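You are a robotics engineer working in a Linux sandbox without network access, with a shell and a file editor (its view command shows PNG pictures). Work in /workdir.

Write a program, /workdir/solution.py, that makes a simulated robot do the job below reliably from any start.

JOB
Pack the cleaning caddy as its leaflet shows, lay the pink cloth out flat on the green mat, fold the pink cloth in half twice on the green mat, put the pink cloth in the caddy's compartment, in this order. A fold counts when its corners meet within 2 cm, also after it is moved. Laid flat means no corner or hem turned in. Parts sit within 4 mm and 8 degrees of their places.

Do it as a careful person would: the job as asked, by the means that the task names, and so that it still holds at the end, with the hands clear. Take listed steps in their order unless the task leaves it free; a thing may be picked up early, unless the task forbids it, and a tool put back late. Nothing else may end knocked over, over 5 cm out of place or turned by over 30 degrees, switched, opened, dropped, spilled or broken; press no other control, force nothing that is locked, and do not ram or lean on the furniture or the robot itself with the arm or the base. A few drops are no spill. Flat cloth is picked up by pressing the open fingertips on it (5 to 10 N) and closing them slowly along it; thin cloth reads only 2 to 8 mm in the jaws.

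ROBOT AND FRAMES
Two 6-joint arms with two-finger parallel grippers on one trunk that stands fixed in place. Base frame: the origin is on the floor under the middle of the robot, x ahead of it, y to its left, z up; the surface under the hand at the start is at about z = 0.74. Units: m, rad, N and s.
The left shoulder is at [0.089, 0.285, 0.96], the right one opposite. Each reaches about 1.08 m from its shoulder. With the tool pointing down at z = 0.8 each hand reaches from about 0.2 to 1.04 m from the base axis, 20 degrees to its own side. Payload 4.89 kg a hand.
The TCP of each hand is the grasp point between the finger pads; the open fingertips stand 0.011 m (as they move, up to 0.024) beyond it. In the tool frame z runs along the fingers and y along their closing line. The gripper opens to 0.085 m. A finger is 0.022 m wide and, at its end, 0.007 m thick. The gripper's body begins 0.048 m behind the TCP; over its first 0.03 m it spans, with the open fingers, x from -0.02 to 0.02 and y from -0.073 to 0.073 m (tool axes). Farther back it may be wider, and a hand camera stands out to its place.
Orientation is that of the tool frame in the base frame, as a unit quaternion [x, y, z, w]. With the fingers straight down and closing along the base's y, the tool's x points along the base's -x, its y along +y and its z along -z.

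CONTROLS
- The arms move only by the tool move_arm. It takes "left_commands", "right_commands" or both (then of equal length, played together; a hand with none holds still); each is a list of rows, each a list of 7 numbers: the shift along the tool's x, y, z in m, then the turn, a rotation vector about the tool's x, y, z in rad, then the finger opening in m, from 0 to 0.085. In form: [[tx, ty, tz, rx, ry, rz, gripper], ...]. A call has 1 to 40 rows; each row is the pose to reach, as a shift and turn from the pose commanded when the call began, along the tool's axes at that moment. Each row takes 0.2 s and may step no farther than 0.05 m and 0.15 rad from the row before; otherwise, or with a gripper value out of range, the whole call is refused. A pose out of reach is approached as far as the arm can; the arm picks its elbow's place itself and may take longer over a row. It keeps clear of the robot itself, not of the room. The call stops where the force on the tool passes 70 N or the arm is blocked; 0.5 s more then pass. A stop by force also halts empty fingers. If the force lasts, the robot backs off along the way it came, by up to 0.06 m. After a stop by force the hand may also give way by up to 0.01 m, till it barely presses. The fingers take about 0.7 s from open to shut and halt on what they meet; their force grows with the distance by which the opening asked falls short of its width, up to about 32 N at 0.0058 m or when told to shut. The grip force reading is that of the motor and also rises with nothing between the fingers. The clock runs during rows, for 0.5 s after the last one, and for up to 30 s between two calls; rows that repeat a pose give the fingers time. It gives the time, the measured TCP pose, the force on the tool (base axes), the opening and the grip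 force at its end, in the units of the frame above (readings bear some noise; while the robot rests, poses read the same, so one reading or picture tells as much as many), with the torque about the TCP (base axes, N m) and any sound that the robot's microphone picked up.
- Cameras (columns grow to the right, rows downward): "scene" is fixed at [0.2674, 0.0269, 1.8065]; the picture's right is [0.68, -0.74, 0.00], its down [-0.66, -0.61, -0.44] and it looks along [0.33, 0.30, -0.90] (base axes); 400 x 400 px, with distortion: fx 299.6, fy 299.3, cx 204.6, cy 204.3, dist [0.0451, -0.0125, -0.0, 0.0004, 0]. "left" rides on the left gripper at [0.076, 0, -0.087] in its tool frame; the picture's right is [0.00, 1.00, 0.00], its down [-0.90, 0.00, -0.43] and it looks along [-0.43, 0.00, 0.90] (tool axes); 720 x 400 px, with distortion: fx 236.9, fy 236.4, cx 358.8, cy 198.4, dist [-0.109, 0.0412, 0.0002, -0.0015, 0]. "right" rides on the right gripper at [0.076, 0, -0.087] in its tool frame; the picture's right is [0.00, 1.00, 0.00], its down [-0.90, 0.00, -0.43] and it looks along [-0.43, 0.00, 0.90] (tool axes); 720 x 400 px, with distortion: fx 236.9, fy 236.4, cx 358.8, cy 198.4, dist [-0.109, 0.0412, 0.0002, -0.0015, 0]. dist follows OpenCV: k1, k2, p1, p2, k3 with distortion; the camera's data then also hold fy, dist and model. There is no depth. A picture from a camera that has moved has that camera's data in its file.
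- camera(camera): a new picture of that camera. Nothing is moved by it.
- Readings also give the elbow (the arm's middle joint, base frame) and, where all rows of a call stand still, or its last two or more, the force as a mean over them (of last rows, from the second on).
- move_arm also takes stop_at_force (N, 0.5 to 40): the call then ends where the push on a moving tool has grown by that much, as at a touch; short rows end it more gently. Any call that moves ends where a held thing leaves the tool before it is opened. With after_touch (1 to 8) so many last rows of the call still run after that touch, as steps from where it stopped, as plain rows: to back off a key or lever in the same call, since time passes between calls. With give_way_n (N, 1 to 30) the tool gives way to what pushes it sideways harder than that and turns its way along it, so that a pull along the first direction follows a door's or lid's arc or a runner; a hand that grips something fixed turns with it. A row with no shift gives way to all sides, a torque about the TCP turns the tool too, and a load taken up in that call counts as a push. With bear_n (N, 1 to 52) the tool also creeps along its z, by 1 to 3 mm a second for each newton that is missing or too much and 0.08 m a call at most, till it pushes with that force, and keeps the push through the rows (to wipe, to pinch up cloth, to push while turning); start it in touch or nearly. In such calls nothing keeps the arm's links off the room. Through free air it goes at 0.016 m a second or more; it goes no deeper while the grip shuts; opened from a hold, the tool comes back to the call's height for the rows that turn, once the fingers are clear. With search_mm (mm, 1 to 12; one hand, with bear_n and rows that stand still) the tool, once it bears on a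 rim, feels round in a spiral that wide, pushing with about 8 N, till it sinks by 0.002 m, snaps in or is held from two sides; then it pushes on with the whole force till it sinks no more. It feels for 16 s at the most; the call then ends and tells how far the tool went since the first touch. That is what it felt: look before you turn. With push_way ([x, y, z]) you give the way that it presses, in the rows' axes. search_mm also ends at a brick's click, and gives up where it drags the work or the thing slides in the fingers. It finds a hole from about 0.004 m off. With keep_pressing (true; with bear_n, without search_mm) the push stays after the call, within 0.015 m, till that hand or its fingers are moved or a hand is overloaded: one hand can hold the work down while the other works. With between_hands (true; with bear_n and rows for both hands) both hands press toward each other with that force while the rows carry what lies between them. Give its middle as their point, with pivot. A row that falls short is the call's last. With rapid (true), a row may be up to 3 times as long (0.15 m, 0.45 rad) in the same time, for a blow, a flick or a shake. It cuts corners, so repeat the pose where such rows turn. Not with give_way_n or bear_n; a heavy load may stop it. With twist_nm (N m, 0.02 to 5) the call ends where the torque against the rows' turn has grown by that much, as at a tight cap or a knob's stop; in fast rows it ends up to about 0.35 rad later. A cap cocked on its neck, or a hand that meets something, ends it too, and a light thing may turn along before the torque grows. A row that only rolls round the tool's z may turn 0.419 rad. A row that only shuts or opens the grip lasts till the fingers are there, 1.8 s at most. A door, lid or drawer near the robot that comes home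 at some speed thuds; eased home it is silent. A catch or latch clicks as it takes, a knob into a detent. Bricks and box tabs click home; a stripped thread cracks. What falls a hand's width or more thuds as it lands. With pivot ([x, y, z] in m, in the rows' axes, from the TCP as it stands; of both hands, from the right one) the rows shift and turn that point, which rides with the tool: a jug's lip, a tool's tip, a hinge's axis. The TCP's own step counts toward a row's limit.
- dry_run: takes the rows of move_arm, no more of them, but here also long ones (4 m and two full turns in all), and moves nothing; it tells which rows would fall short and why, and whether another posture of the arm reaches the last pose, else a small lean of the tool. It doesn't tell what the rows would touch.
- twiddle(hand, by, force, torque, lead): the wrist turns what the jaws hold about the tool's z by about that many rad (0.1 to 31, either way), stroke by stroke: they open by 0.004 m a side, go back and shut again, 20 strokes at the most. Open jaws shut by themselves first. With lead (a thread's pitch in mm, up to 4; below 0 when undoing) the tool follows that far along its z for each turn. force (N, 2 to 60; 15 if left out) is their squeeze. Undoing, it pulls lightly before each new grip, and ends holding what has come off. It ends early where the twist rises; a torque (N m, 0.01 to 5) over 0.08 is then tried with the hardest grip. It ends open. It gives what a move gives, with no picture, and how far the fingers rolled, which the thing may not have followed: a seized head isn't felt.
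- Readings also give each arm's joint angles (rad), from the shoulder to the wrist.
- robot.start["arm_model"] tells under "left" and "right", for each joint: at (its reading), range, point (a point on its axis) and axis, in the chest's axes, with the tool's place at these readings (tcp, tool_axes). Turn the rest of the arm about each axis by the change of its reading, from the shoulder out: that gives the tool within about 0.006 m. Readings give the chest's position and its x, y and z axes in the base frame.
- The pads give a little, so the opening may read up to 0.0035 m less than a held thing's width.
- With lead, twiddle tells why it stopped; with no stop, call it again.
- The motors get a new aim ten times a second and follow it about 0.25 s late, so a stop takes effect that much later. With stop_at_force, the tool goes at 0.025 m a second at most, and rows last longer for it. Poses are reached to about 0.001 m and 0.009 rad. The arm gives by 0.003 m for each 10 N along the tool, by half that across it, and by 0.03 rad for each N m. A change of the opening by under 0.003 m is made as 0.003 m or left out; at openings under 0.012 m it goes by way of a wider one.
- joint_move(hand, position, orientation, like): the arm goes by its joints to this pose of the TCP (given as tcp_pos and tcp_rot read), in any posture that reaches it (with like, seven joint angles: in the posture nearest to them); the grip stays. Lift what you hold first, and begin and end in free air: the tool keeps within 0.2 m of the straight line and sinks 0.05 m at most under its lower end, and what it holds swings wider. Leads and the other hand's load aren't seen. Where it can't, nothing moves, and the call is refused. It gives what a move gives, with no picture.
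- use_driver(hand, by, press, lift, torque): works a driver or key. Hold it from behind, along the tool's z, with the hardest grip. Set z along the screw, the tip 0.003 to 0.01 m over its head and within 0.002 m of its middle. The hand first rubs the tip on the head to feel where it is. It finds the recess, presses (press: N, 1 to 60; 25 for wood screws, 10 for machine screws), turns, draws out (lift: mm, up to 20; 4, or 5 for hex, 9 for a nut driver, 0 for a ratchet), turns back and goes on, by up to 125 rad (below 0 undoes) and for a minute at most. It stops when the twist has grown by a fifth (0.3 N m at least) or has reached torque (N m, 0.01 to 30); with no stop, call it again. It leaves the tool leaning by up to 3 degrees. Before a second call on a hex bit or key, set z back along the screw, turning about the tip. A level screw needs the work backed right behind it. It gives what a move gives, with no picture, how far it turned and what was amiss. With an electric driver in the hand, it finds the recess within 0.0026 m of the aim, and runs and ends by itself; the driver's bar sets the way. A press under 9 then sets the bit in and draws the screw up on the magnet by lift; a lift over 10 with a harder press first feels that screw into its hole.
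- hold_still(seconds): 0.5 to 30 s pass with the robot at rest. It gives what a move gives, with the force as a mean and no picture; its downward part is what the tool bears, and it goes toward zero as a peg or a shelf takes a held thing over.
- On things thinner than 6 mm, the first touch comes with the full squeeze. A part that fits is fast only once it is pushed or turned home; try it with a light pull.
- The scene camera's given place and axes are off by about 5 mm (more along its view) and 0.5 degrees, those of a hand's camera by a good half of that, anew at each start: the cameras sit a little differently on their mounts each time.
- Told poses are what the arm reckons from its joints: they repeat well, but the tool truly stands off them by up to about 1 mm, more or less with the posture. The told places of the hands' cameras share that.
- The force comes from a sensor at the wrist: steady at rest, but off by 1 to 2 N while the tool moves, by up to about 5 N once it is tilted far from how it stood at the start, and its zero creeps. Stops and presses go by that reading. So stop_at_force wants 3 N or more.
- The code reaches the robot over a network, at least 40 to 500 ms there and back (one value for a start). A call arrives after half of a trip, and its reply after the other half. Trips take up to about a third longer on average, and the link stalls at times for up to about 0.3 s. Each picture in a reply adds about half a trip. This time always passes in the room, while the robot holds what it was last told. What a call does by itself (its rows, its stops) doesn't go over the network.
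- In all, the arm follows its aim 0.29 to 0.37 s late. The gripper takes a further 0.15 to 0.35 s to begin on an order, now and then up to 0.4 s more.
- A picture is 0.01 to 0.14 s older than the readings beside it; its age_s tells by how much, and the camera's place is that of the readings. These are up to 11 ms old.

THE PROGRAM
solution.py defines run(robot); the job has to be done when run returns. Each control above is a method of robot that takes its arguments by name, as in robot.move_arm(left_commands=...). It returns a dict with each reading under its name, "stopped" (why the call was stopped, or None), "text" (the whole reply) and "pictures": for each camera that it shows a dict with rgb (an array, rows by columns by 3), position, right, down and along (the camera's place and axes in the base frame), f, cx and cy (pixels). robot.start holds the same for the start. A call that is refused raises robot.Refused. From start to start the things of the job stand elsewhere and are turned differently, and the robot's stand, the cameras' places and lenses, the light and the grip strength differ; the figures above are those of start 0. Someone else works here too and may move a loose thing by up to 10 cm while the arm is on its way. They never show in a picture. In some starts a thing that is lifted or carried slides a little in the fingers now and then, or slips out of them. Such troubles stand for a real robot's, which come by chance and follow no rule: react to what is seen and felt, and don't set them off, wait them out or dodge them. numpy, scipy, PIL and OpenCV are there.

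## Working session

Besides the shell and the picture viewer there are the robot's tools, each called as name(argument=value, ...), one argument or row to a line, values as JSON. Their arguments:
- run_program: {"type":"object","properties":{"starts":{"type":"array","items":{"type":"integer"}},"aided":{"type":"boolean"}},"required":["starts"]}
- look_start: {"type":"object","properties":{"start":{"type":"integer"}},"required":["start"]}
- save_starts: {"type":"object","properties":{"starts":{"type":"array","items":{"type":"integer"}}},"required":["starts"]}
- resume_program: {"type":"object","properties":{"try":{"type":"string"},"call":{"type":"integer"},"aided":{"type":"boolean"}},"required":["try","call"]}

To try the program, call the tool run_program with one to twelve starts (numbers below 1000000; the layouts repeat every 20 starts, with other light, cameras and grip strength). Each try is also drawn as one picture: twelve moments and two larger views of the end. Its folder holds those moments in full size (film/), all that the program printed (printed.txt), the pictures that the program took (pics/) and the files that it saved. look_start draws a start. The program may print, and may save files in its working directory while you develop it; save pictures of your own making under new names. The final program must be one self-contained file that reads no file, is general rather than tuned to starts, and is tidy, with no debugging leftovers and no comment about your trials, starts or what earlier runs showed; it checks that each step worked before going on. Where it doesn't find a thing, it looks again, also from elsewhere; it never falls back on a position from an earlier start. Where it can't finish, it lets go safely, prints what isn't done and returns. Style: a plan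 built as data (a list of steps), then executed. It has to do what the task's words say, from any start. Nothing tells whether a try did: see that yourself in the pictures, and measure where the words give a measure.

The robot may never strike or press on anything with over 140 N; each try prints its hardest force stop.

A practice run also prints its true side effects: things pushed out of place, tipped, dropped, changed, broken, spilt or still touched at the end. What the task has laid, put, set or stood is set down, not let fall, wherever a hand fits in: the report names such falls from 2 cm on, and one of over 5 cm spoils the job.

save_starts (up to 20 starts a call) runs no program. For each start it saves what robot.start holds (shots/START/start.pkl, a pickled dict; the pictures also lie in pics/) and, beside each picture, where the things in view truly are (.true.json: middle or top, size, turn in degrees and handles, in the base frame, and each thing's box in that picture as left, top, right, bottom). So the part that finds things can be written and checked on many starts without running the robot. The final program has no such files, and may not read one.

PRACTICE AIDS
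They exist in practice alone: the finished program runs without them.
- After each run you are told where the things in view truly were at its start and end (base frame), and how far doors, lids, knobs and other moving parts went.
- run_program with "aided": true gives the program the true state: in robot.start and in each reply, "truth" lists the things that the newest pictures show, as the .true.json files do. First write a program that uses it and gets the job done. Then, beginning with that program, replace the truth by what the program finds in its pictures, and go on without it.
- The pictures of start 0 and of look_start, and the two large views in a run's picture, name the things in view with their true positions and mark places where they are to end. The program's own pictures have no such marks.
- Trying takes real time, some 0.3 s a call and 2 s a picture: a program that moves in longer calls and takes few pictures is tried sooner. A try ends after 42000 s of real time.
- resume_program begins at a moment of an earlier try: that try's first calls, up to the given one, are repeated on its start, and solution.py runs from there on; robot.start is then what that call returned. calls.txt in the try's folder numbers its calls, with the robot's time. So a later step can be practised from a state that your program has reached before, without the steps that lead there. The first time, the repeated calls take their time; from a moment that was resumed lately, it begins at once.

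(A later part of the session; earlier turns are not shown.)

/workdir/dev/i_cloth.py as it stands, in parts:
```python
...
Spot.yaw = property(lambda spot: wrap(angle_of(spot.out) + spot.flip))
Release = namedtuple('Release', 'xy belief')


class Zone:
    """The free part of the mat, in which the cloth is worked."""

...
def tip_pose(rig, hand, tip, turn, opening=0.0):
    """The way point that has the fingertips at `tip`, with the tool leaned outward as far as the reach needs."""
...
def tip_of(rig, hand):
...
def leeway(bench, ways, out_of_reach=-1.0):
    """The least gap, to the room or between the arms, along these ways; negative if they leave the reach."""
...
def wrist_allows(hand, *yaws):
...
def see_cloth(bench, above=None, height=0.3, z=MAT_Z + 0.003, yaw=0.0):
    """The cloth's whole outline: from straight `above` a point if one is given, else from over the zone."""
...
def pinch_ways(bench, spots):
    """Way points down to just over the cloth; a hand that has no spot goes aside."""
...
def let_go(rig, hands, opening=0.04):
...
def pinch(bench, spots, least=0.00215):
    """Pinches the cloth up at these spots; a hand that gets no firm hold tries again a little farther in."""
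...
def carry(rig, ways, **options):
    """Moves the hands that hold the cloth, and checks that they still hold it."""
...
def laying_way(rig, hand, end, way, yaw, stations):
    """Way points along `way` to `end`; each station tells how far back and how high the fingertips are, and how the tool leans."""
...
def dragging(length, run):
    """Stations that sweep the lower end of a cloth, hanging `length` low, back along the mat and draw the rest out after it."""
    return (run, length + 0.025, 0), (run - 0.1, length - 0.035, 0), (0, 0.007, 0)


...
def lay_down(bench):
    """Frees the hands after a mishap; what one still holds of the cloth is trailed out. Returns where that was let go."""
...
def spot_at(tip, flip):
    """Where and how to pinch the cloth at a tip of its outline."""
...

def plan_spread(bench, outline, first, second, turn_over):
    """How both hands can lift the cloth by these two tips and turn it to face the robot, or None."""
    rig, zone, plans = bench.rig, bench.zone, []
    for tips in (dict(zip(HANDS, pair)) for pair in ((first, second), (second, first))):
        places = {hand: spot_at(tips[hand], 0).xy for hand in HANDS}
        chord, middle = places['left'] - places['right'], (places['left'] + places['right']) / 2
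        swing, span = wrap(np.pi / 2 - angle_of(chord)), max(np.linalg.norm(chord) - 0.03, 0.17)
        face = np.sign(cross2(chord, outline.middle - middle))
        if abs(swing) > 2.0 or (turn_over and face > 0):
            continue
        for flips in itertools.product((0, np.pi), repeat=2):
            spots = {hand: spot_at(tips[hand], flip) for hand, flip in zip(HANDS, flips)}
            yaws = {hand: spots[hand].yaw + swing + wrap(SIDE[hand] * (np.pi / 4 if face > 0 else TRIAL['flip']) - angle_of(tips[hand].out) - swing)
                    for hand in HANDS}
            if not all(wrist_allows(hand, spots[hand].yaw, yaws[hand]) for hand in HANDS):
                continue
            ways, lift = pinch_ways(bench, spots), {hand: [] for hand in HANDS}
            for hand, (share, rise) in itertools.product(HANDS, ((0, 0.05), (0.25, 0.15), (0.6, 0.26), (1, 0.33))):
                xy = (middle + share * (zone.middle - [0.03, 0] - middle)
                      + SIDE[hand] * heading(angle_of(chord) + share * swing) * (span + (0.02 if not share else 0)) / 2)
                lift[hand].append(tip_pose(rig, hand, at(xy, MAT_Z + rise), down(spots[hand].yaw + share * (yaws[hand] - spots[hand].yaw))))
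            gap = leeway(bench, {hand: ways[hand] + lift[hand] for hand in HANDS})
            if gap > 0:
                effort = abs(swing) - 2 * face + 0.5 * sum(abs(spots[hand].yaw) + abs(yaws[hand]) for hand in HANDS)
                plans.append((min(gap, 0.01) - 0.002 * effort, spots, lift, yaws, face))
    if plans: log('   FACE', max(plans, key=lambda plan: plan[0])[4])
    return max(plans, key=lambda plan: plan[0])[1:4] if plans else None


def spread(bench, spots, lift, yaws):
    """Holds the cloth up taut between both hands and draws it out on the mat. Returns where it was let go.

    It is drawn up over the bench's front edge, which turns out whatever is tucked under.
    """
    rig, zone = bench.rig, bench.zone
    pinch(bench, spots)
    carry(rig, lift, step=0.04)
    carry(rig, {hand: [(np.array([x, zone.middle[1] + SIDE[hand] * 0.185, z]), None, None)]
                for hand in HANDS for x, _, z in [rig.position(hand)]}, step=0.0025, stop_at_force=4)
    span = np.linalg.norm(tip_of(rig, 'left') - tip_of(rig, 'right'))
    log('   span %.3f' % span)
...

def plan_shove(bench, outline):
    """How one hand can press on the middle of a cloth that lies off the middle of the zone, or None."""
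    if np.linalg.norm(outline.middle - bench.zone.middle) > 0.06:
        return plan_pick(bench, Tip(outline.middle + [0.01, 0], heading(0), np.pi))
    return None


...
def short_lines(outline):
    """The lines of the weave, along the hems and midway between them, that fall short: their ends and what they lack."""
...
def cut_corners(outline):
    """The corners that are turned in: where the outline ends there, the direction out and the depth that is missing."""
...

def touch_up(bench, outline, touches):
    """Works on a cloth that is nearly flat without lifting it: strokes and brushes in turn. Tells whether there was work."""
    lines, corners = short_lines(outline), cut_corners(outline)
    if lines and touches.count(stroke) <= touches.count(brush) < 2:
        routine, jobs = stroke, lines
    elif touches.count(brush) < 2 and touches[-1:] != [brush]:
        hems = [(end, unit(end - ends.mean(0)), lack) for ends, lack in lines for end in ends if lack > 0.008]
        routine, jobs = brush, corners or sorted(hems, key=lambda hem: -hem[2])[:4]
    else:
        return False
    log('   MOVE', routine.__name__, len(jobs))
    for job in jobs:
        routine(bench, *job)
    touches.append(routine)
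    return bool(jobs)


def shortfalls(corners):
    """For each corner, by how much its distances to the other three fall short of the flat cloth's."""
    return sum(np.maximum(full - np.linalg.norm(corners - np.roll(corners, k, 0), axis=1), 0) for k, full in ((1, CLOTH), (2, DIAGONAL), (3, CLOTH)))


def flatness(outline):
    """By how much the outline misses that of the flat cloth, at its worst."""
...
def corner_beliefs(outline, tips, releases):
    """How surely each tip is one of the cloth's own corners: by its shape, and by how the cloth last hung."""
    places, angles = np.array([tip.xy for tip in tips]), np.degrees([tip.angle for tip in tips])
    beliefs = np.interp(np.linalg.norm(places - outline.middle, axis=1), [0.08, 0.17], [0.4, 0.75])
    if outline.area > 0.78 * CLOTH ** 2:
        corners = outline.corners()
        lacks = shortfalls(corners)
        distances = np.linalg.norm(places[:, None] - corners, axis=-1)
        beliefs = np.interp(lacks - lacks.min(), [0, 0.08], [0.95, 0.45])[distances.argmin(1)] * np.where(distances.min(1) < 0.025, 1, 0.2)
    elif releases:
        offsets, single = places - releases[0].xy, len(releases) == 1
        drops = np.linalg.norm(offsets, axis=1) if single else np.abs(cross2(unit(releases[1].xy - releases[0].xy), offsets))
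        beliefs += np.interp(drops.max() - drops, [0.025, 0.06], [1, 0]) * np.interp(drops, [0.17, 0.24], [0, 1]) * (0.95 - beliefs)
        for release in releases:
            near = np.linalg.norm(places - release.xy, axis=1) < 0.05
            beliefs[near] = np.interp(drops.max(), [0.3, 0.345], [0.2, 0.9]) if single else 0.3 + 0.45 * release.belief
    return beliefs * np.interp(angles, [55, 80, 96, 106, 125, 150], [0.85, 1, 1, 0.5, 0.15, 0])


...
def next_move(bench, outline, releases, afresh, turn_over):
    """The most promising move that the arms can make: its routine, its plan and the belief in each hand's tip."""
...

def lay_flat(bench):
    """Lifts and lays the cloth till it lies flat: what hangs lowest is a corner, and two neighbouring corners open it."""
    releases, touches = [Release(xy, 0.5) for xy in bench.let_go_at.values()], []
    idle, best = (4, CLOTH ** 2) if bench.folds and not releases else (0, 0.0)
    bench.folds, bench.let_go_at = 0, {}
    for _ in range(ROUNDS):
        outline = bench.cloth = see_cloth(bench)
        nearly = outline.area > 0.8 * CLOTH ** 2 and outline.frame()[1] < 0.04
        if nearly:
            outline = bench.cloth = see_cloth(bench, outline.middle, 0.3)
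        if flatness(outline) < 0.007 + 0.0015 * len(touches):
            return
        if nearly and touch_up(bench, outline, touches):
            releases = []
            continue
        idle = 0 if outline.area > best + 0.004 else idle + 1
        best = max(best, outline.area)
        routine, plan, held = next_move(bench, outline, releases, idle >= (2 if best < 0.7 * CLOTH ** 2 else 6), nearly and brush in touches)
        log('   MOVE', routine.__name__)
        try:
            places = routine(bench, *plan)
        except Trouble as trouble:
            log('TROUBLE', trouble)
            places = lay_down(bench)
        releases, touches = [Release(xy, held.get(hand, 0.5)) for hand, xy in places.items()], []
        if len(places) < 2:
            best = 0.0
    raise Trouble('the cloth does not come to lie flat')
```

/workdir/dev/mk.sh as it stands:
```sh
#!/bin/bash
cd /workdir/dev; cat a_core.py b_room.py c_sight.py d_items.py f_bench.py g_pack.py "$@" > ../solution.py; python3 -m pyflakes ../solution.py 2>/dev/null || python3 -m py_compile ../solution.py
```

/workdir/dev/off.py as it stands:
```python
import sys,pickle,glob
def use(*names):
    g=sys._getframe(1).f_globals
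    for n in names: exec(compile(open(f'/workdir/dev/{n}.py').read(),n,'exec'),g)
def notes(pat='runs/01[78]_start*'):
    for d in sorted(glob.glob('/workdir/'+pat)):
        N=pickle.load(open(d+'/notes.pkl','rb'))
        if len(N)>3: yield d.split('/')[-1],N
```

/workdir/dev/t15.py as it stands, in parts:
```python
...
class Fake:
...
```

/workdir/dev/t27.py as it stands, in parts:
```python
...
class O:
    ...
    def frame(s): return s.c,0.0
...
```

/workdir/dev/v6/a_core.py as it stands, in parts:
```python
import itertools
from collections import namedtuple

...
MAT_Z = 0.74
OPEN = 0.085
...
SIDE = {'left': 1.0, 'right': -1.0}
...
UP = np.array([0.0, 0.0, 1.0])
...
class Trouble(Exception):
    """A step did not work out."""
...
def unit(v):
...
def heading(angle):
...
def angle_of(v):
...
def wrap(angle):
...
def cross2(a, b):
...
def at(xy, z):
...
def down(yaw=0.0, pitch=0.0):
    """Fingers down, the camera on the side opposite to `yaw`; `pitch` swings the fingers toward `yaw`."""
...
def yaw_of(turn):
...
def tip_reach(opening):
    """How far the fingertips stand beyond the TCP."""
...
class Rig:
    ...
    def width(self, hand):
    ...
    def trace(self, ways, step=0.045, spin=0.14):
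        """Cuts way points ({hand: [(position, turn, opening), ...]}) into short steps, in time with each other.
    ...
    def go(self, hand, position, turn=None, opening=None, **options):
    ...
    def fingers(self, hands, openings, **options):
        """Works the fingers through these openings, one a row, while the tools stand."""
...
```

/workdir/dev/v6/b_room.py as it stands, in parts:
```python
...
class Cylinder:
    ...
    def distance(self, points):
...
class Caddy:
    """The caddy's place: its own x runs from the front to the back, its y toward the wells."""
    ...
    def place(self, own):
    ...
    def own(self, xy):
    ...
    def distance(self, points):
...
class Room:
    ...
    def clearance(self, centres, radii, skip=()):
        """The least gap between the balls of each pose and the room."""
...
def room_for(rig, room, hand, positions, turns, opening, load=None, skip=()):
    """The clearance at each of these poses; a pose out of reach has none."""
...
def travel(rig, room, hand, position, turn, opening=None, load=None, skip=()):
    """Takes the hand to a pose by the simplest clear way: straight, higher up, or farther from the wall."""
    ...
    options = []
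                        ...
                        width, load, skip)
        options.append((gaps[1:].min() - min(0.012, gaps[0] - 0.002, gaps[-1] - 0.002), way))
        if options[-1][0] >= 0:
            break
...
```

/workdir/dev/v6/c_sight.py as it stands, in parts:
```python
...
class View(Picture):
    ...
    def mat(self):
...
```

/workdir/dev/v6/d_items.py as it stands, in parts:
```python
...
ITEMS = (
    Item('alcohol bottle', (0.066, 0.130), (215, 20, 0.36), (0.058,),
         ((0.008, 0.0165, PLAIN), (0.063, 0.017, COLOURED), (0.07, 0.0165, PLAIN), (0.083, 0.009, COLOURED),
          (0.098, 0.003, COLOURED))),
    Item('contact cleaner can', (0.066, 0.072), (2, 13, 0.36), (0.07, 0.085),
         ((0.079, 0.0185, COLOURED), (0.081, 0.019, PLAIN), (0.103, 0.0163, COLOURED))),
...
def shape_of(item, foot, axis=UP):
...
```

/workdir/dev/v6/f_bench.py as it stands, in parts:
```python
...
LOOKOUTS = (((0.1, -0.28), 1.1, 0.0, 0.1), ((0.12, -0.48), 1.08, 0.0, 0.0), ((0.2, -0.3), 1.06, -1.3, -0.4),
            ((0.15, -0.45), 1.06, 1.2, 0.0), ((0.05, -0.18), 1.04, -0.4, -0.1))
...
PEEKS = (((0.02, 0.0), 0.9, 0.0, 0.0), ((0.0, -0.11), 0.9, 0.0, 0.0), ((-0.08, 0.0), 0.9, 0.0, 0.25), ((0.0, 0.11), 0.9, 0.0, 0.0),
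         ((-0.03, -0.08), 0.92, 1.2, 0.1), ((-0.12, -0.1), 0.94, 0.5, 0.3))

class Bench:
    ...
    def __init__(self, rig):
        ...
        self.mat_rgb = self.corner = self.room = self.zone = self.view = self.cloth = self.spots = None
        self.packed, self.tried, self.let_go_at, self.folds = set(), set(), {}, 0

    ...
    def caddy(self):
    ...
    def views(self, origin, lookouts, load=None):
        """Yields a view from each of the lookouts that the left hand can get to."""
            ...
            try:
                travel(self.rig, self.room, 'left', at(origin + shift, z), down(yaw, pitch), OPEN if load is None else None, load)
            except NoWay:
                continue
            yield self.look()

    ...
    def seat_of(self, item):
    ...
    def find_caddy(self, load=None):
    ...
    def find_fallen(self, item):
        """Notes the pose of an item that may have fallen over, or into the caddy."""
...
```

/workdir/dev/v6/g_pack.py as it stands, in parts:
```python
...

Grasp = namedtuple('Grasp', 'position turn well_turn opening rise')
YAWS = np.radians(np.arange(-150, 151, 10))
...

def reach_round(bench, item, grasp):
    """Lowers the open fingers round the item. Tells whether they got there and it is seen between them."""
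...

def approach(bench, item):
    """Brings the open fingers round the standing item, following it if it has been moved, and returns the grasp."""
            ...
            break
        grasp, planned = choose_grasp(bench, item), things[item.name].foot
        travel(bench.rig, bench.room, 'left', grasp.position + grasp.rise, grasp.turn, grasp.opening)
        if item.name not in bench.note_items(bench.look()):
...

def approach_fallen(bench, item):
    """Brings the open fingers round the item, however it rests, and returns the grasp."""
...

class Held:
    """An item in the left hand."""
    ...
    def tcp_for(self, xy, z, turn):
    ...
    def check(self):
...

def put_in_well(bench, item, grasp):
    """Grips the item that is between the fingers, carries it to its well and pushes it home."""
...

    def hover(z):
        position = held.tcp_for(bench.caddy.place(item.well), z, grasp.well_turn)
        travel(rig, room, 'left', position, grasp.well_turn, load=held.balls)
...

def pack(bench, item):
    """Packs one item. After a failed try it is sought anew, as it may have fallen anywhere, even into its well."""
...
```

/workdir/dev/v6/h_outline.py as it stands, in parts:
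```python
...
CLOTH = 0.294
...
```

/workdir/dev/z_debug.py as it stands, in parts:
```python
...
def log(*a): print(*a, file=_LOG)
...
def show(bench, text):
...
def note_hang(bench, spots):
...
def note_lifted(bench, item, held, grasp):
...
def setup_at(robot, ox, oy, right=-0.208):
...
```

View /workdir/runs/032_start311/film.png

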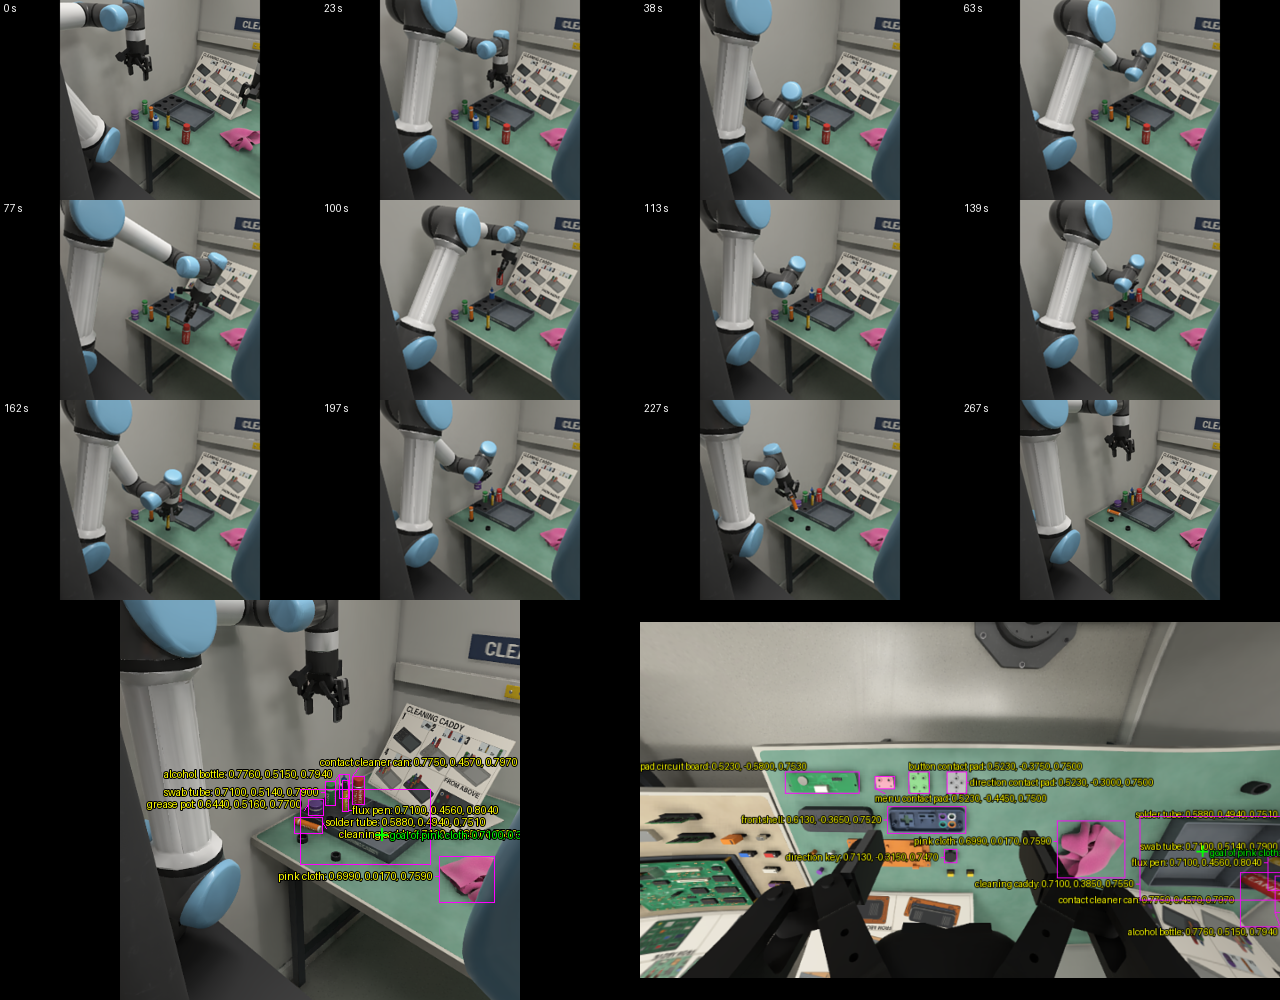

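```bash
cd /workdir/dev; mkdir -p v7; cp [a-k]_*.py z_debug.py v7/
python3 - <<'E'
import re
def sub(path, old, new):
    s=open(path).read(); assert s.count(old)==1,(path,old,s.count(old)); open(path,'w').write(s.replace(old,new))
def block(path, start, end, new):
    s=open(path).read(); i=s.index(start); j=s.index(end,i) if end else len(s); open(path,'w').write(s[:i]+new+s[j:])

# ---- cloth
block('i_cloth.py','def plan_spread','def plan_shove','''def plan_spread(bench, outline, first, second, turn_over):
    """How both hands can lift the cloth by these two tips and turn it to face the robot, or None."""
    rig, zone, plans = bench.rig, bench.zone, []
    for tips in (dict(zip(HANDS, pair)) for pair in ((first, second), (second, first))):
        places = {hand: spot_at(tips[hand], 0).xy for hand in HANDS}
        chord, middle = places['left'] - places['right'], (places['left'] + places['right']) / 2
        swing, span = wrap(np.pi / 2 - angle_of(chord)), max(np.linalg.norm(chord) - 0.03, 0.17)
        face = np.sign(cross2(chord, outline.middle - middle))
        way = -face if turn_over else face
        if abs(swing) > 2.0:
            continue
        for flips in itertools.product((0, np.pi), repeat=2):
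            spots = {hand: spot_at(tips[hand], flip) for hand, flip in zip(HANDS, flips)}
            yaws = {hand: spots[hand].yaw + swing + wrap(SIDE[hand] * (2 - face) * np.pi / 4 - angle_of(tips[hand].out) - swing)
                    for hand in HANDS}
            if not all(wrist_allows(hand, spots[hand].yaw, yaws[hand]) for hand in HANDS):
                continue
            ways, lift = pinch_ways(bench, spots), {hand: [] for hand in HANDS}
            for hand, (share, rise) in itertools.product(HANDS, ((0, 0.05), (0.25, 0.15), (0.6, 0.26), (1, 0.33))):
                xy = (middle + share * (zone.middle - [0.03 * way, 0] - middle)
                      + SIDE[hand] * heading(angle_of(chord) + share * swing) * (span + (0.02 if not share else 0)) / 2)
                lift[hand].append(tip_pose(rig, hand, at(xy, MAT_Z + rise), down(spots[hand].yaw + share * (yaws[hand] - spots[hand].yaw))))
            gap = leeway(bench, {hand: ways[hand] + lift[hand] for hand in HANDS})
            if gap > 0:
                effort = abs(swing) - 2 * face + 0.5 * sum(abs(spots[hand].yaw) + abs(yaws[hand]) for hand in HANDS)
                plans.append((min(gap, 0.01) - 0.002 * effort, spots, lift, yaws, way))
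    return max(plans, key=lambda plan: plan[0])[1:] if plans else None


def spread(bench, spots, lift, yaws, way):
    """Holds the cloth up taut between both hands and draws it out on the mat. Returns where it was let go.

    Going forward it is drawn up over the bench's front edge, which turns out whatever is tucked under.
    """
    rig, zone = bench.rig, bench.zone
    pinch(bench, spots)
    carry(rig, lift, step=0.04)
    carry(rig, {hand: [(np.array([x, zone.middle[1] + SIDE[hand] * 0.185, z]), None, None)]
                for hand in HANDS for x, _, z in [rig.position(hand)]}, step=0.0025, stop_at_force=4)
    span = np.linalg.norm(tip_of(rig, 'left') - tip_of(rig, 'right'))
    log('   span %.3f way %d' % (span, way))
    if span > 0.35:
        raise Trouble('the hands hold opposite corners')
    if way > 0:
        end, stations = zone.front + 0.325, ((0.395, 0.28, 0), (0.395, 0.11, 0), (0.285, 0.06, 0), *LANDING)
    else:
        end = zone.front + 0.04
        stations = dragging(np.interp(span, [0.27, 0.3], [0.255, 0.235]), zone.back + 0.04 - end)
    ends = {hand: np.array([end, zone.middle[1] + SIDE[hand] * (span / 2 - 0.004)]) for hand in HANDS}
    lay = {hand: laying_way(rig, hand, ends[hand], np.array([way, 0]), yaws[hand], stations) for hand in HANDS}
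    log('   lay leeway %.4f' % leeway(bench, lay))
    carry(rig, {hand: lay[hand][:1] for hand in HANDS}, step=0.025, rest=5)
    note_hang(bench, spots)
    carry(rig, {hand: lay[hand][1:] for hand in HANDS}, step=0.03)
    show(bench, 'laid')
    let_go(rig, HANDS)
    return ends


''')
sub('i_cloth.py',"(run - 0.1, length - 0.035, 0), (0, 0.007, 0)","(run - 0.1, length - 0.035, 0), *LANDING")
sub('i_cloth.py',"Release = namedtuple('Release', 'xy belief')\n","""Release = namedtuple('Release', 'xy belief')

# The last stations of a laying: the hand goes too far and comes down backward, so that the held tip lands outward.
LANDING = (-0.01, 0.03, 0), (-0.01, 0.03, 0), (0, 0.007, 0)
""")
block('i_cloth.py','def touch_up','def shortfalls','''def touch_up(bench, outline, touches, stubborn):
    """Works on a cloth that is nearly flat without lifting it. Tells whether there was such work.

    Short lines are stroked. Corners that stay turned in are brushed: small ones at once, large ones if they are `stubborn`.
    """
    lines, corners = short_lines(outline), cut_corners(outline)
    large = any(depth > 0.016 for _, _, depth in corners)
    if lines and not large and touches[-1:] != [stroke] and touches.count(stroke) < 2:
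        routine, jobs = stroke, lines
    elif corners and (stubborn or not large) and brush not in touches:
        routine, jobs = brush, corners
    elif lines and touches == [stroke] and outline.area > 0.9 * CLOTH ** 2:
        routine, jobs = stroke, lines
    else:
        return False
    log('   MOVE', routine.__name__, len(jobs))
    for job in jobs:
        routine(bench, *job)
    touches.append(routine)
    return True


''')
sub('i_cloth.py',"""* np.where(distances.min(1) < 0.025, 1, 0.2)
""","""* np.where(distances.min(1) < 0.025, 1, 0.2)
        for release in releases:
            beliefs[np.linalg.norm(places - release.xy, axis=1) < 0.06] *= 0.6 + 0.4 * release.belief
""")
block('i_cloth.py','def lay_flat',None,'''def lay_flat(bench):
    """Lifts and lays the cloth till it lies flat: what hangs lowest is a corner, and two neighbouring corners open it.

    A corner that neither hanging nor brushing opens is caught underneath; the cloth is then turned over to bring it on top.
    """
    releases, touches, stubborn, turned = [Release(xy, 0.5) for xy in bench.let_go_at.values()], [], False, False
    idle, best = (4, CLOTH ** 2) if bench.folds and not releases else (0, 0.0)
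    bench.folds, bench.let_go_at = 0, {}
    for _ in range(ROUNDS):
        outline = bench.cloth = see_cloth(bench)
        nearly = outline.area > 0.76 * CLOTH ** 2 and outline.frame()[1] < 0.05
        if nearly and outline.area > 0.93 * CLOTH ** 2:
            outline = bench.cloth = see_cloth(bench, outline.middle, 0.3)
        if flatness(outline) < 0.007 + 0.0015 * len(touches):
            return
        if nearly and touch_up(bench, outline, touches, stubborn):
            continue
        stubborn = nearly and bool(cut_corners(outline))
        turned = stubborn and brush in touches and not turned
        idle = 0 if outline.area > best + 0.004 else idle + 1
        best = max(best, outline.area)
        routine, plan, held = next_move(bench, outline, releases, idle >= (2 if best < 0.7 * CLOTH ** 2 else 6), turned)
        log('   MOVE', routine.__name__ + ' OVER' * turned)
        try:
            places = routine(bench, *plan)
        except Trouble as trouble:
            log('TROUBLE', trouble)
            places = lay_down(bench)
        releases, touches = [Release(xy, 0 if turned else held.get(hand, 0.5)) for hand, xy in places.items()], []
        if len(places) < 2:
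            best = 0.0
    raise Trouble('the cloth does not come to lie flat')
''')

# ---- looking from blocked places
sub('b_room.py',"""        options.append((gaps[1:].min() - min(0.012, gaps[0] - 0.002, gaps[-1] - 0.002), way))
""","""        options.append((gaps[1:].min() - min(0.012, max(gaps[0], -0.02) - 0.002, max(gaps[-1], -0.012) - 0.002), way))
""")
sub('f_bench.py',"""            try:
                travel(self.rig, self.room, 'left', at(origin + shift, z), down(yaw, pitch), OPEN if load is None else None, load)
""","""            position, turn, opening = at(origin + shift, z), down(yaw, pitch), OPEN if load is None else self.rig.grip['left']
            if room_for(self.rig, self.room, 'left', position, turn, opening, load).min() < -0.002:
                continue
            try:
                travel(self.rig, self.room, 'left', position, turn, opening, load)
""")
sub('f_bench.py',"""((-0.03, -0.08), 0.92, 1.2, 0.1), ((-0.12, -0.1), 0.94, 0.5, 0.3))""",
"""((0.0, -0.02), 0.88, -1.57, -0.65), ((-0.03, -0.08), 0.92, 1.2, 0.1), ((-0.07, -0.05), 0.88, -2.1, -0.6),
         ((0.03, -0.17), 0.9, 0.0, 0.0), ((-0.12, -0.1), 0.94, 0.5, 0.3), ((-0.08, -0.17), 0.9, 0.0, 0.25))""")
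sub('f_bench.py',"self.packed, self.tried, self.let_go_at, self.folds = set(), set(), {}, 0","self.packed, self.tries, self.let_go_at, self.folds = set(), Counter(), {}, 0")
sub('a_core.py',"from collections import namedtuple","from collections import Counter, namedtuple")

# ---- packing
block('g_pack.py',"Grasp = namedtuple","def reach_round",'''Grasp = namedtuple('Grasp', 'position turn end_turn opening rise')
YAWS = np.radians(np.arange(-150, 151, 10))


def holds(item, shape, grip, pitch, depth):
    """The hand's poses (yaws, positions, turns) at the item: pitched against its axis, the fingertips `depth` past it."""
    slant, way = np.arccos(shape.axis[2]), angle_of(shape.axis)
    yaws = YAWS if abs(shape.axis[2]) > 0.98 else wrap(way + np.array([0, np.pi]))
    turns = Rot.from_rotvec(slant * np.cross(UP, at(heading(way), 0))) * Rot.concatenate([down(yaw, pitch) for yaw in yaws])
    return yaws, shape.foot + shape.axis * grip - turns.apply(UP) * (tip_reach(2 * item.radius) - depth), turns


def choose_grasp(bench, item, goal, needed):
    """The grip that leaves the most room, at least the `needed`, both where the item is and at its goal; or None."""
    shape, opening = bench.room.things[item.name], 2 * item.radius + 0.014
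    slants = np.arccos([shape.axis[2], goal.axis[2]])
    if slants[1] > 0.9:
        grips, pitches = item.height * np.array([0.5, 0.35, 0.65]), np.outer([1.57, 1.25, 1.9, 0.9, 2.2, 2.4], [1, -1]).ravel()
    elif slants[0] > 0.9:
        grips, pitches = np.subtract(item.grips, 0.02), (0.7, 0.8, 0.95, 0.55, -0.8, -0.95, -1.1)
    else:
        grips, pitches = np.subtract(item.grips, 0.02), (0, -0.2, -0.35, -0.5, -0.65, -0.8, 0.2, 0.35, 0.5)
    best = (-np.inf, None)
    for grip, pitch in itertools.product(grips, pitches):
        leans = np.abs(slants - abs(pitch))
        if leans.max() > 1.12:
            continue
        depth = min([0.02] + [(item.radius - 0.002 - 0.011 * np.sin(lean)) / np.cos(lean) for lean in leans[slants > 0.9]])
        ends = [holds(item, place, grip + depth * (slants[1] < 0.9), pitch, depth) for place in (shape, goal)]
        gaps = [np.min([room_for(bench.rig, bench.room, 'left', positions + rise * UP, turns, width, skip=[item.name])
                        for rise in (0, 0.14)], axis=0).clip(max=0.012) for (_, positions, turns), width in zip(ends, (opening, opening - 0.006))]
        (yaws, positions, turns), (end_yaws, _, end_turns) = ends
        score = (np.minimum(gaps[0][:, None], gaps[1]) + 0.3 * (gaps[0][:, None] + gaps[1]) - 0.0006 * np.abs(yaws[:, None] - end_yaws)
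                 - 0.0001 * np.abs(end_yaws) - 0.003 * leans[1])
        score[(gaps[0][:, None] < needed) | (gaps[1] < -0.01)] = -np.inf
        i, j = np.unravel_index(np.argmax(score), score.shape)
        if score[i, j] > best[0]:
            best = score[i, j], Grasp(positions[i], turns[int(i)], end_turns[int(j)], opening, (item.height - grip + 0.05 - depth) * UP)
        if best[0] > 0.0185:
            break
    return best[1]


''')
sub('g_pack.py',"""        grasp, planned = choose_grasp(bench, item), things[item.name].foot
""","""        grasp, planned = choose_grasp(bench, item, bench.seat_of(item), -0.01), things[item.name].foot
        if grasp is None:
            break
""")
block('g_pack.py',"def approach_fallen","class Held","")
block('g_pack.py',"def put_in_well","    def hover",'''def take(bench, item, grasp):
    """Grips the item that is between the fingers and lifts it."""
    rig, stood = bench.rig, bench.room.things.pop(item.name)
    rig.fingers(['left'], [2 * item.radius - 0.007])
    if abs(rig.width('left') - 2 * item.radius + 0.002) > (0.005 if stood.axis[2] > 0.9 else 0.0065):
        rig.fingers(['left'], [grasp.opening])
        rig.go('left', grasp.position + grasp.rise, step=0.025)
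        raise Trouble('the fingers have missed the %s' % item.name)
    held = Held(rig, item, stood)
    rig.go('left', grasp.position + 0.05 * UP, step=0.025)
    note_lifted(bench, item, held, grasp)
    held.check()
    return held


def put_in_well(bench, item, grasp):
    """Takes the item that is between the fingers, carries it to its well and pushes it home."""
    rig, room, held = bench.rig, bench.room, take(bench, item, grasp)

''')
s=open('g_pack.py').read().replace('grasp.well_turn','grasp.end_turn'); open('g_pack.py','w').write(s)
block('g_pack.py',"def pack(",None,'''def resting_place(bench, item):
    """The item lying in the middle of the empty compartment, with its top toward the robot."""
    axis = at(heading(bench.caddy.yaw - 2.4), 0)
    return shape_of(item, at(bench.caddy.place(Caddy.COMPARTMENT), Caddy.FLOOR_Z + item.radius) - axis * item.height / 2, axis)


def lay_ready(bench, item, grasp):
    """Takes the item that is between the fingers and lays it down where it can be gripped for its well."""
    rig, held, goal = bench.rig, take(bench, item, grasp), resting_place(bench, item)
    position = held.tcp_for(goal.foot, goal.foot[2], grasp.end_turn)
    travel(rig, bench.room, 'left', position + 0.05 * UP, grasp.end_turn, load=held.balls)
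    held.check()
    rig.go('left', position - 0.004 * UP, step=0.005, stop_at_force=4)
    rig.fingers(['left'], [grasp.opening])
    rig.go('left', position + 0.08 * UP, step=0.025)


def rake(bench, item):
    """Rolls a lying item out from where the fingers cannot get round it."""
    rig, room, shape, plans = bench.rig, bench.room, bench.room.things[item.name], []
    across = unit(np.cross(UP, shape.axis))

    def freedom(way):
        path = shape.middle + np.linspace(0.01, 0.05, 5)[:, None] * way
        gaps = [thing.distance(path).min() for name, thing in room.things.items() if name != item.name]
        return min(*gaps, path[:, 0].min() - bench.corner[0], 0.8 * item.radius) - 0.003 * way[1]

    way = max((across, -across), key=freedom)
    yaws = wrap(angle_of(shape.axis) + np.arange(4) * np.pi / 2)
    turns = Rot.concatenate([Rot.from_rotvec(lean * at(heading(angle), 0)) * down(yaw)
                             for lean, angle in ((0, 0), (0.4, 0), (0.4, -0.8), (0.7, 0), (0.7, -0.8)) for yaw in yaws])
    for behind, along in itertools.product(np.linspace(item.radius + 0.009, 0, 5), (0, -0.25, 0.25)):
        tip = shape.middle + along * item.height * shape.axis - behind * way + UP * np.sqrt(max(item.radius ** 2 - max(behind - 0.007, 0) ** 2, 0))
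        positions = tip - turns.apply(UP) * tip_reach(0)
        gaps = np.min([room_for(rig, room, 'left', positions + shift, turns, 0.0, skip=[item.name])
                       for shift in (0.06 * UP, 0, 0.04 * way)], axis=0)
        scores = 10 * np.minimum(gaps + 0.003, 0) + behind - 0.01 * abs(along) - 0.0002 * np.arange(len(gaps))
        plans.append((scores.max(), positions[np.argmax(scores)], turns[int(np.argmax(scores))], behind))
    score, position, turn, behind = max(plans, key=lambda plan: plan[0])
    log('   RAKE', round(score, 3), round(behind, 4), way.round(2))
    if score < -0.06:
        raise Trouble('no room to get at the %s' % item.name)
    travel(rig, room, 'left', position + 0.06 * UP, turn, 0.0)
    rig.go('left', position + 0.015 * UP, step=0.02)
    rig.go('left', position - 0.004 * UP, step=0.003, stop_at_force=3)
    rig.go('left', rig.position('left') + (0.018 + behind) * way, step=0.003, stop_at_force=10)
    rig.go('left', rig.position('left') + 0.07 * UP, step=0.025)


def retrieve(bench, item):
    """Packs an item that may have fallen anywhere, even into its well; it is first moved if it lies badly for that."""
    for _ in range(6):
        bench.find_caddy()
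        bench.find_fallen(item)
        shape, seat = bench.room.things[item.name], bench.seat_of(item)
        if shape.axis[2] > 0.97 and np.linalg.norm(shape.foot - seat.foot) < 0.006:
            return
        needed = -0.01 if shape.axis[2] > 0.97 else min(0.0015 * bench.tries[item.name] - 0.005, 0)
        direct = choose_grasp(bench, item, seat, needed)
        grasp = direct or choose_grasp(bench, item, resting_place(bench, item), needed)
        log('   RETRIEVE', 'direct' if direct else 'relay' if grasp else 'rake')
        if grasp:
            travel(bench.rig, bench.room, 'left', grasp.position + grasp.rise, grasp.turn, grasp.opening)
        if not grasp or not reach_round(bench, item, grasp):
            rake(bench, item)
        elif direct:
            return put_in_well(bench, item, grasp)
        else:
            lay_ready(bench, item, grasp)
    raise Trouble('the %s cannot be gripped for its well' % item.name)


def pack(bench, item):
    bench.tries[item.name] += 1
    if bench.tries[item.name] == 1:
        put_in_well(bench, item, approach(bench, item))
    else:
        retrieve(bench, item)
    bench.packed.add(item.name)
    bench.room.things[item.name] = bench.seat_of(item)
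''')
E
cat > t30.py <<'E'
import sys; sys.path.insert(0,'/workdir/dev')
import t15; from t15 import *
t15.log=lambda *a: out.append(' '.join(map(str,a)).strip())
t15.note_lifted=lambda *a: None
rng=np.random.default_rng(int(sys.argv[1])); out=[]
L=[(0,0),(-.05,-.05),(0,.05),(.1,.1),(.1,.05),(.05,.05),(-.05,.1),(-.1,-.05),(0,-.05),(-.1,.1),(-.05,0),(-.1,.05)]
def make(ox,oy,k):
    bench=setup_at(Fake([0.5,0.3,1.1]),ox,oy)
    for it in ITEMS[k:]: del bench.room.things[it.name]
    return bench
if sys.argv[2]=='rest':
    for ox,oy in L:
        row=[]
        for k,item in enumerate(ITEMS):
            bench=make(ox,oy,k); bench.room.things[item.name]=resting_place(bench,item); g=choose_grasp(bench,item,bench.seat_of(item),0.0)
            row.append('-' if g is None else '%.2f/%d'%(np.arccos(-g.turn.apply(UP)[2]),1000*room_for(bench.rig,bench.room,'left',Held.tcp_for(type('H',(),dict(foot=g.turn.inv().apply(bench.room.things[item.name].foot-g.position)))(),bench.seat_of(item).foot,Caddy.FLOOR_Z,g.end_turn),g.end_turn,g.opening-0.006,skip=[item.name])[0]))
        print(ox,oy,row)
    sys.exit()
for n in range(int(sys.argv[2])):
    ox,oy=L[rng.integers(12)]; k=rng.integers(6); item=ITEMS[k]; bench=make(ox,oy,k); out.clear()
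    while True:
        axis=at(heading(rng.uniform(-np.pi,np.pi)),0); xy=np.array([rng.uniform(0.48,0.81)+ox,rng.uniform(0.2,0.63)+oy])
        for z in (MAT_Z,Caddy.FLOOR_Z,Caddy.RIM_Z):
            pts=at(xy,z+item.radius)+np.linspace(-.5,.5,7)[:,None]*item.height*axis
            ok=bench.room.clearance(pts[None],np.full(7,item.radius))[0]>-0.0005
            if z==Caddy.FLOOR_Z: ok&=np.abs(bench.caddy.own(xy)-Caddy.COMPARTMENT).max()<0.1
            if z==MAT_Z: ok&=(np.abs(bench.caddy.own(xy))-Caddy.HALF).max()>0
            if z==Caddy.RIM_Z: ok&=abs(bench.caddy.own(xy)[0])<0.1 and 0.04<bench.caddy.own(xy)[1]<0.16
            if ok: break
        if ok: break
    shape=shape_of(item,pts[0],axis)
    if n%10==9: shape=shape_of(item,at((0.53+ox,xy[1]),MAT_Z+item.height),-UP); z=0
    bench.room.things[item.name]=shape; t=time.time()
    peeks=sum(room_for(bench.rig,bench.room,'left',at(shape.middle[:2]+s,zz),down(y,p),OPEN).min()>-0.002 for s,zz,y,p in PEEKS)
    d=choose_grasp(bench,item,bench.seat_of(item),-0.002); g=d or choose_grasp(bench,item,resting_place(bench,item),-0.002)
    try:
        if g:
            travel(bench.rig,bench.room,'left',g.position+g.rise,g.turn,g.opening); bench.rig.go('left',g.position,g.turn)
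            if d:
                held=take(bench,item,g); travel(bench.rig,bench.room,'left',held.tcp_for(bench.caddy.place(item.well),MAT_Z+0.14,g.end_turn),g.end_turn,load=held.balls)
            else: lay_ready(bench,item,g)
        else: rake(bench,item)
        bench.look=lambda: 1
        if not any(bench.views(bench.corner,LOOKOUTS)): out.append('NO LOOKOUT')
    except Trouble as e: out.append('TROUBLE %s'%e)
    print((ox,oy),item.name[:7],(shape.middle[:2]-[ox,oy]).round(2),z,'h%.1f'%angle_of(axis),'peeks',peeks,'direct' if d else 'relay' if g else 'rake',*out,'%.0fs'%(time.time()-t))
E
cd /workdir; (python3 dev/t30.py 0 rest > /tmp/o1.txt 2>&1 &) ; python3 dev/t30.py 1 40; cat /tmp/o1.txt
```

```text
(0.05, 0.05) flux pe [0.53 0.61] 0.74 h2.8 peeks 5 rake RAKE 0.015 0.0175 [-0.31 -0.95  0.  ] 6s
(0, 0.05) contact [0.49 0.52] 0.74 h0.3 peeks 6 relay 4s
(-0.05, 0) flux pe [0.52 0.37] 0.74 h-0.3 peeks 9 direct 2s
(-0.05, 0) contact [0.69 0.53] 0.77 h-2.4 peeks 7 direct 2s
(0.1, 0.05) flux pe [0.49 0.43] 0.74 h2.6 peeks 9 direct 2s
(-0.05, 0) swab tu [0.69 0.57] 0.77 h-2.7 peeks 7 rake RAKE 0.022 0.025 [ 0.38 -0.92  0.  ] 5s
(0, 0.05) flux pe [0.57 0.29] 0.74 h2.1 peeks 10 direct 1s
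(0, -0.05) flux pe [0.49 0.49] 0.74 h0.6 peeks 8 relay 4s
(0.05, 0.05) solder  [0.5  0.55] 0.74 h2.1 peeks 7 relay 4s
(0.05, 0.05) alcohol [0.53 0.2 ] 0 h-2.0 peeks 10 relay 1s
(-0.1, -0.05) contact [0.51 0.47] 0.74 h-0.5 peeks 5 direct 1s
(-0.1, 0.1) swab tu [0.7  0.39] 0.745 h1.4 peeks 10 relay 3s
(-0.05, 0) solder  [0.75 0.35] 0.745 h0.8 peeks 10 direct 1s
(-0.1, 0.05) flux pe [0.5  0.31] 0.74 h-1.5 peeks 8 direct 1s
(-0.1, 0.05) grease  [0.52 0.36] 0.74 h1.2 peeks 6 direct 1s
(0, 0) swab tu [0.72 0.36] 0.745 h2.1 peeks 9 direct 1s
(0.1, 0.1) swab tu [0.52 0.29] 0.74 h-0.8 peeks 10 direct 1s
(0.1, 0.05) contact [0.52 0.52] 0.74 h2.2 peeks 8 relay 4s
(0, -0.05) contact [0.73 0.35] 0.745 h3.1 peeks 9 direct 1s
(-0.05, 0) flux pe [0.53 0.62] 0 h-3.0 peeks 2 rake RAKE 0.015 0.0175 [0. 0. 0.] TROUBLE no clear way for the left hand 2s
(-0.1, 0.1) contact [0.49 0.33] 0.74 h2.5 peeks 6 relay 3s
(0.05, 0.05) solder  [0.69 0.36] 0.745 h1.9 peeks 10 direct 1s
(-0.1, 0.05) grease  [0.52 0.3 ] 0.74 h-0.1 peeks 9 direct 1s
(-0.05, -0.05) flux pe [0.57 0.26] 0.74 h1.4 peeks 10 direct 1s
(0, 0) alcohol [0.54 0.43] 0.74 h-2.0 peeks 9 direct 1s
(0.1, 0.1) swab tu [0.52 0.35] 0.74 h-3.0 peeks 10 direct 1s
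(-0.05, -0.05) alcohol [0.51 0.52] 0.74 h-1.3 peeks 5 direct 1s
(-0.05, 0.1) flux pe [0.49 0.38] 0.74 h0.7 peeks 6 direct 1s
(0, -0.05) grease  [0.61 0.21] 0.74 h-2.2 peeks 10 direct 1s
(0.1, 0.05) alcohol [0.53 0.21] 0 h2.4 peeks 10 relay NO LOOKOUT 3s
(-0.05, 0.1) grease  [0.51 0.6 ] 0.74 h-0.5 peeks 5 rake RAKE 0.03 0.031 [-0.49 -0.87  0.  ] 5s
(0, 0) flux pe [0.52 0.4 ] 0.74 h-2.4 peeks 9 direct 1s
(-0.1, 0.05) alcohol [0.68 0.21] 0.74 h0.8 peeks 10 direct 1s
(-0.1, -0.05) grease  [0.53 0.21] 0.74 h1.2 peeks 10 direct 1s
(0.05, 0.05) alcohol [0.5  0.37] 0.74 h2.1 peeks 10 direct 1s
(-0.1, 0.05) flux pe [0.5  0.29] 0.74 h-2.7 peeks 9 relay 4s
(-0.05, 0) alcohol [0.48 0.36] 0.74 h3.0 peeks 9 relay 3s
(0.05, 0.05) alcohol [0.5  0.23] 0.74 h0.9 peeks 10 direct 1s
(-0.05, -0.05) alcohol [0.67 0.55] 0.77 h-1.4 peeks 7 direct 1s
(0, 0.05) contact [0.53 0.56] 0 h-0.0 peeks 8 relay 1s
0 0 ['0.62/10', '0.62/12', '0.62/16', '0.62/12', '0.62/9', '0.62/14']
-0.05 -0.05 ['0.62/10', '0.62/12', '0.62/16', '0.62/12', '0.62/9', '0.62/14']
0 0.05 ['0.62/10', '0.62/12', '0.77/16', '0.62/12', '0.62/10', '0.77/15']
0.1 0.1 ['0.62/10', '0.62/12', '0.77/16', '0.62/12', '0.62/10', '0.77/14']
0.1 0.05 ['0.62/10', '0.62/12', '0.77/13', '0.62/12', '0.62/9', '0.62/14']
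0.05 0.05 ['0.62/10', '0.62/12', '0.77/16', '0.62/12', '0.62/9', '0.62/14']
-0.05 0.1 ['0.62/10', '0.62/12', '0.77/16', '0.77/11', '0.62/10', '0.77/12']
-0.1 -0.05 ['0.62/10', '0.62/12', '0.62/16', '0.62/12', '0.62/9', '0.62/14']
0 -0.05 ['0.62/10', '0.62/12', '0.62/16', '0.62/12', '0.62/9', '0.62/14']
-0.1 0.1 ['0.62/10', '0.62/12', '0.77/16', '0.77/16', '0.77/9', '0.77/12']
-0.05 0 ['0.62/10', '0.62/12', '0.77/14', '0.62/12', '0.62/9', '0.77/12']
-0.1 0.05 ['0.62/10', '0.62/12', '0.77/16', '0.77/18', '0.77/9', '0.77/12']
```

```bash
cd /workdir; cat > dev/t31.py <<'E'
import sys; sys.path.insert(0,'/workdir/dev')
import t15; from t15 import *
t15.note_lifted=lambda *a: None
def probe(bench):
    rig=bench.rig; print('at',rig.position('left').round(3),rig.turn('left').apply(UP).round(2),round(yaw_of(rig.turn('left')),2))
    s,z,y,p=LOOKOUTS[0]; pos=at(bench.corner+s,z)
    for way in ([(at(rig.position('left'),z),None,OPEN),(pos,down(y,p),OPEN)],[(pos,down(y,p),OPEN)]):
        poses=rig.trace({'left':way},step=0.02)['left']
        print((1000*room_for(rig,bench.room,'left',np.array([p for p,_,_ in poses]),Rot.concatenate([r for _,r,_ in poses]),OPEN)).astype(int))
bench=setup_at(Fake([0.5,0.3,1.1]),0.1,0.05); item=ITEMS[0]
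for it in ITEMS: del bench.room.things[it.name]
bench.room.things[item.name]=shape_of(item,at((0.63,0.26),MAT_Z+item.height),-UP)
g=choose_grasp(bench,item,resting_place(bench,item),-0.002); travel(bench.rig,bench.room,'left',g.position+g.rise,g.turn,g.opening); bench.rig.go('left',g.position,g.turn); lay_ready(bench,item,g); probe(bench)
bench=setup_at(Fake([0.5,0.3,1.1]),0,0); item=ITEMS[1]
for it in ITEMS[1:]: del bench.room.things[it.name]
a=unit([0.97,-0.24,0]); bench.room.things[item.name]=shape_of(item,np.array([0.7323, 0.2991, 0.7669])-a*item.height/2,a)
g=choose_grasp(bench,item,bench.seat_of(item),-0.01); bench.rig.go('left',at(g.position,0.95),g.turn); probe(bench)
E
python3 dev/t31.py
```

```text
at [0.805 0.418 0.852] [-0.43 -0.4  -0.81] 0.74
[   -9    -9    -9    -9    -9    -9    -9    -9 -1000 -1000 -1000 -1000
 -1000 -1000 -1000 -1000    37    51    63    74    83    91    96   100
   102]
[ -9   3  14  26  36  46  56  65  73  80  86  91  95  99 101 102]Traceback (most recent call last):
  File "/workdir/dev/t31.py", line 17, in <module>
    g=choose_grasp(bench,item,bench.seat_of(item),-0.01); bench.rig.go('left',at(g.position,0.95),g.turn); probe(bench)
                                                                                 ^^^^^^^^^^
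AttributeError: 'NoneType' object has no attribute 'position'
```

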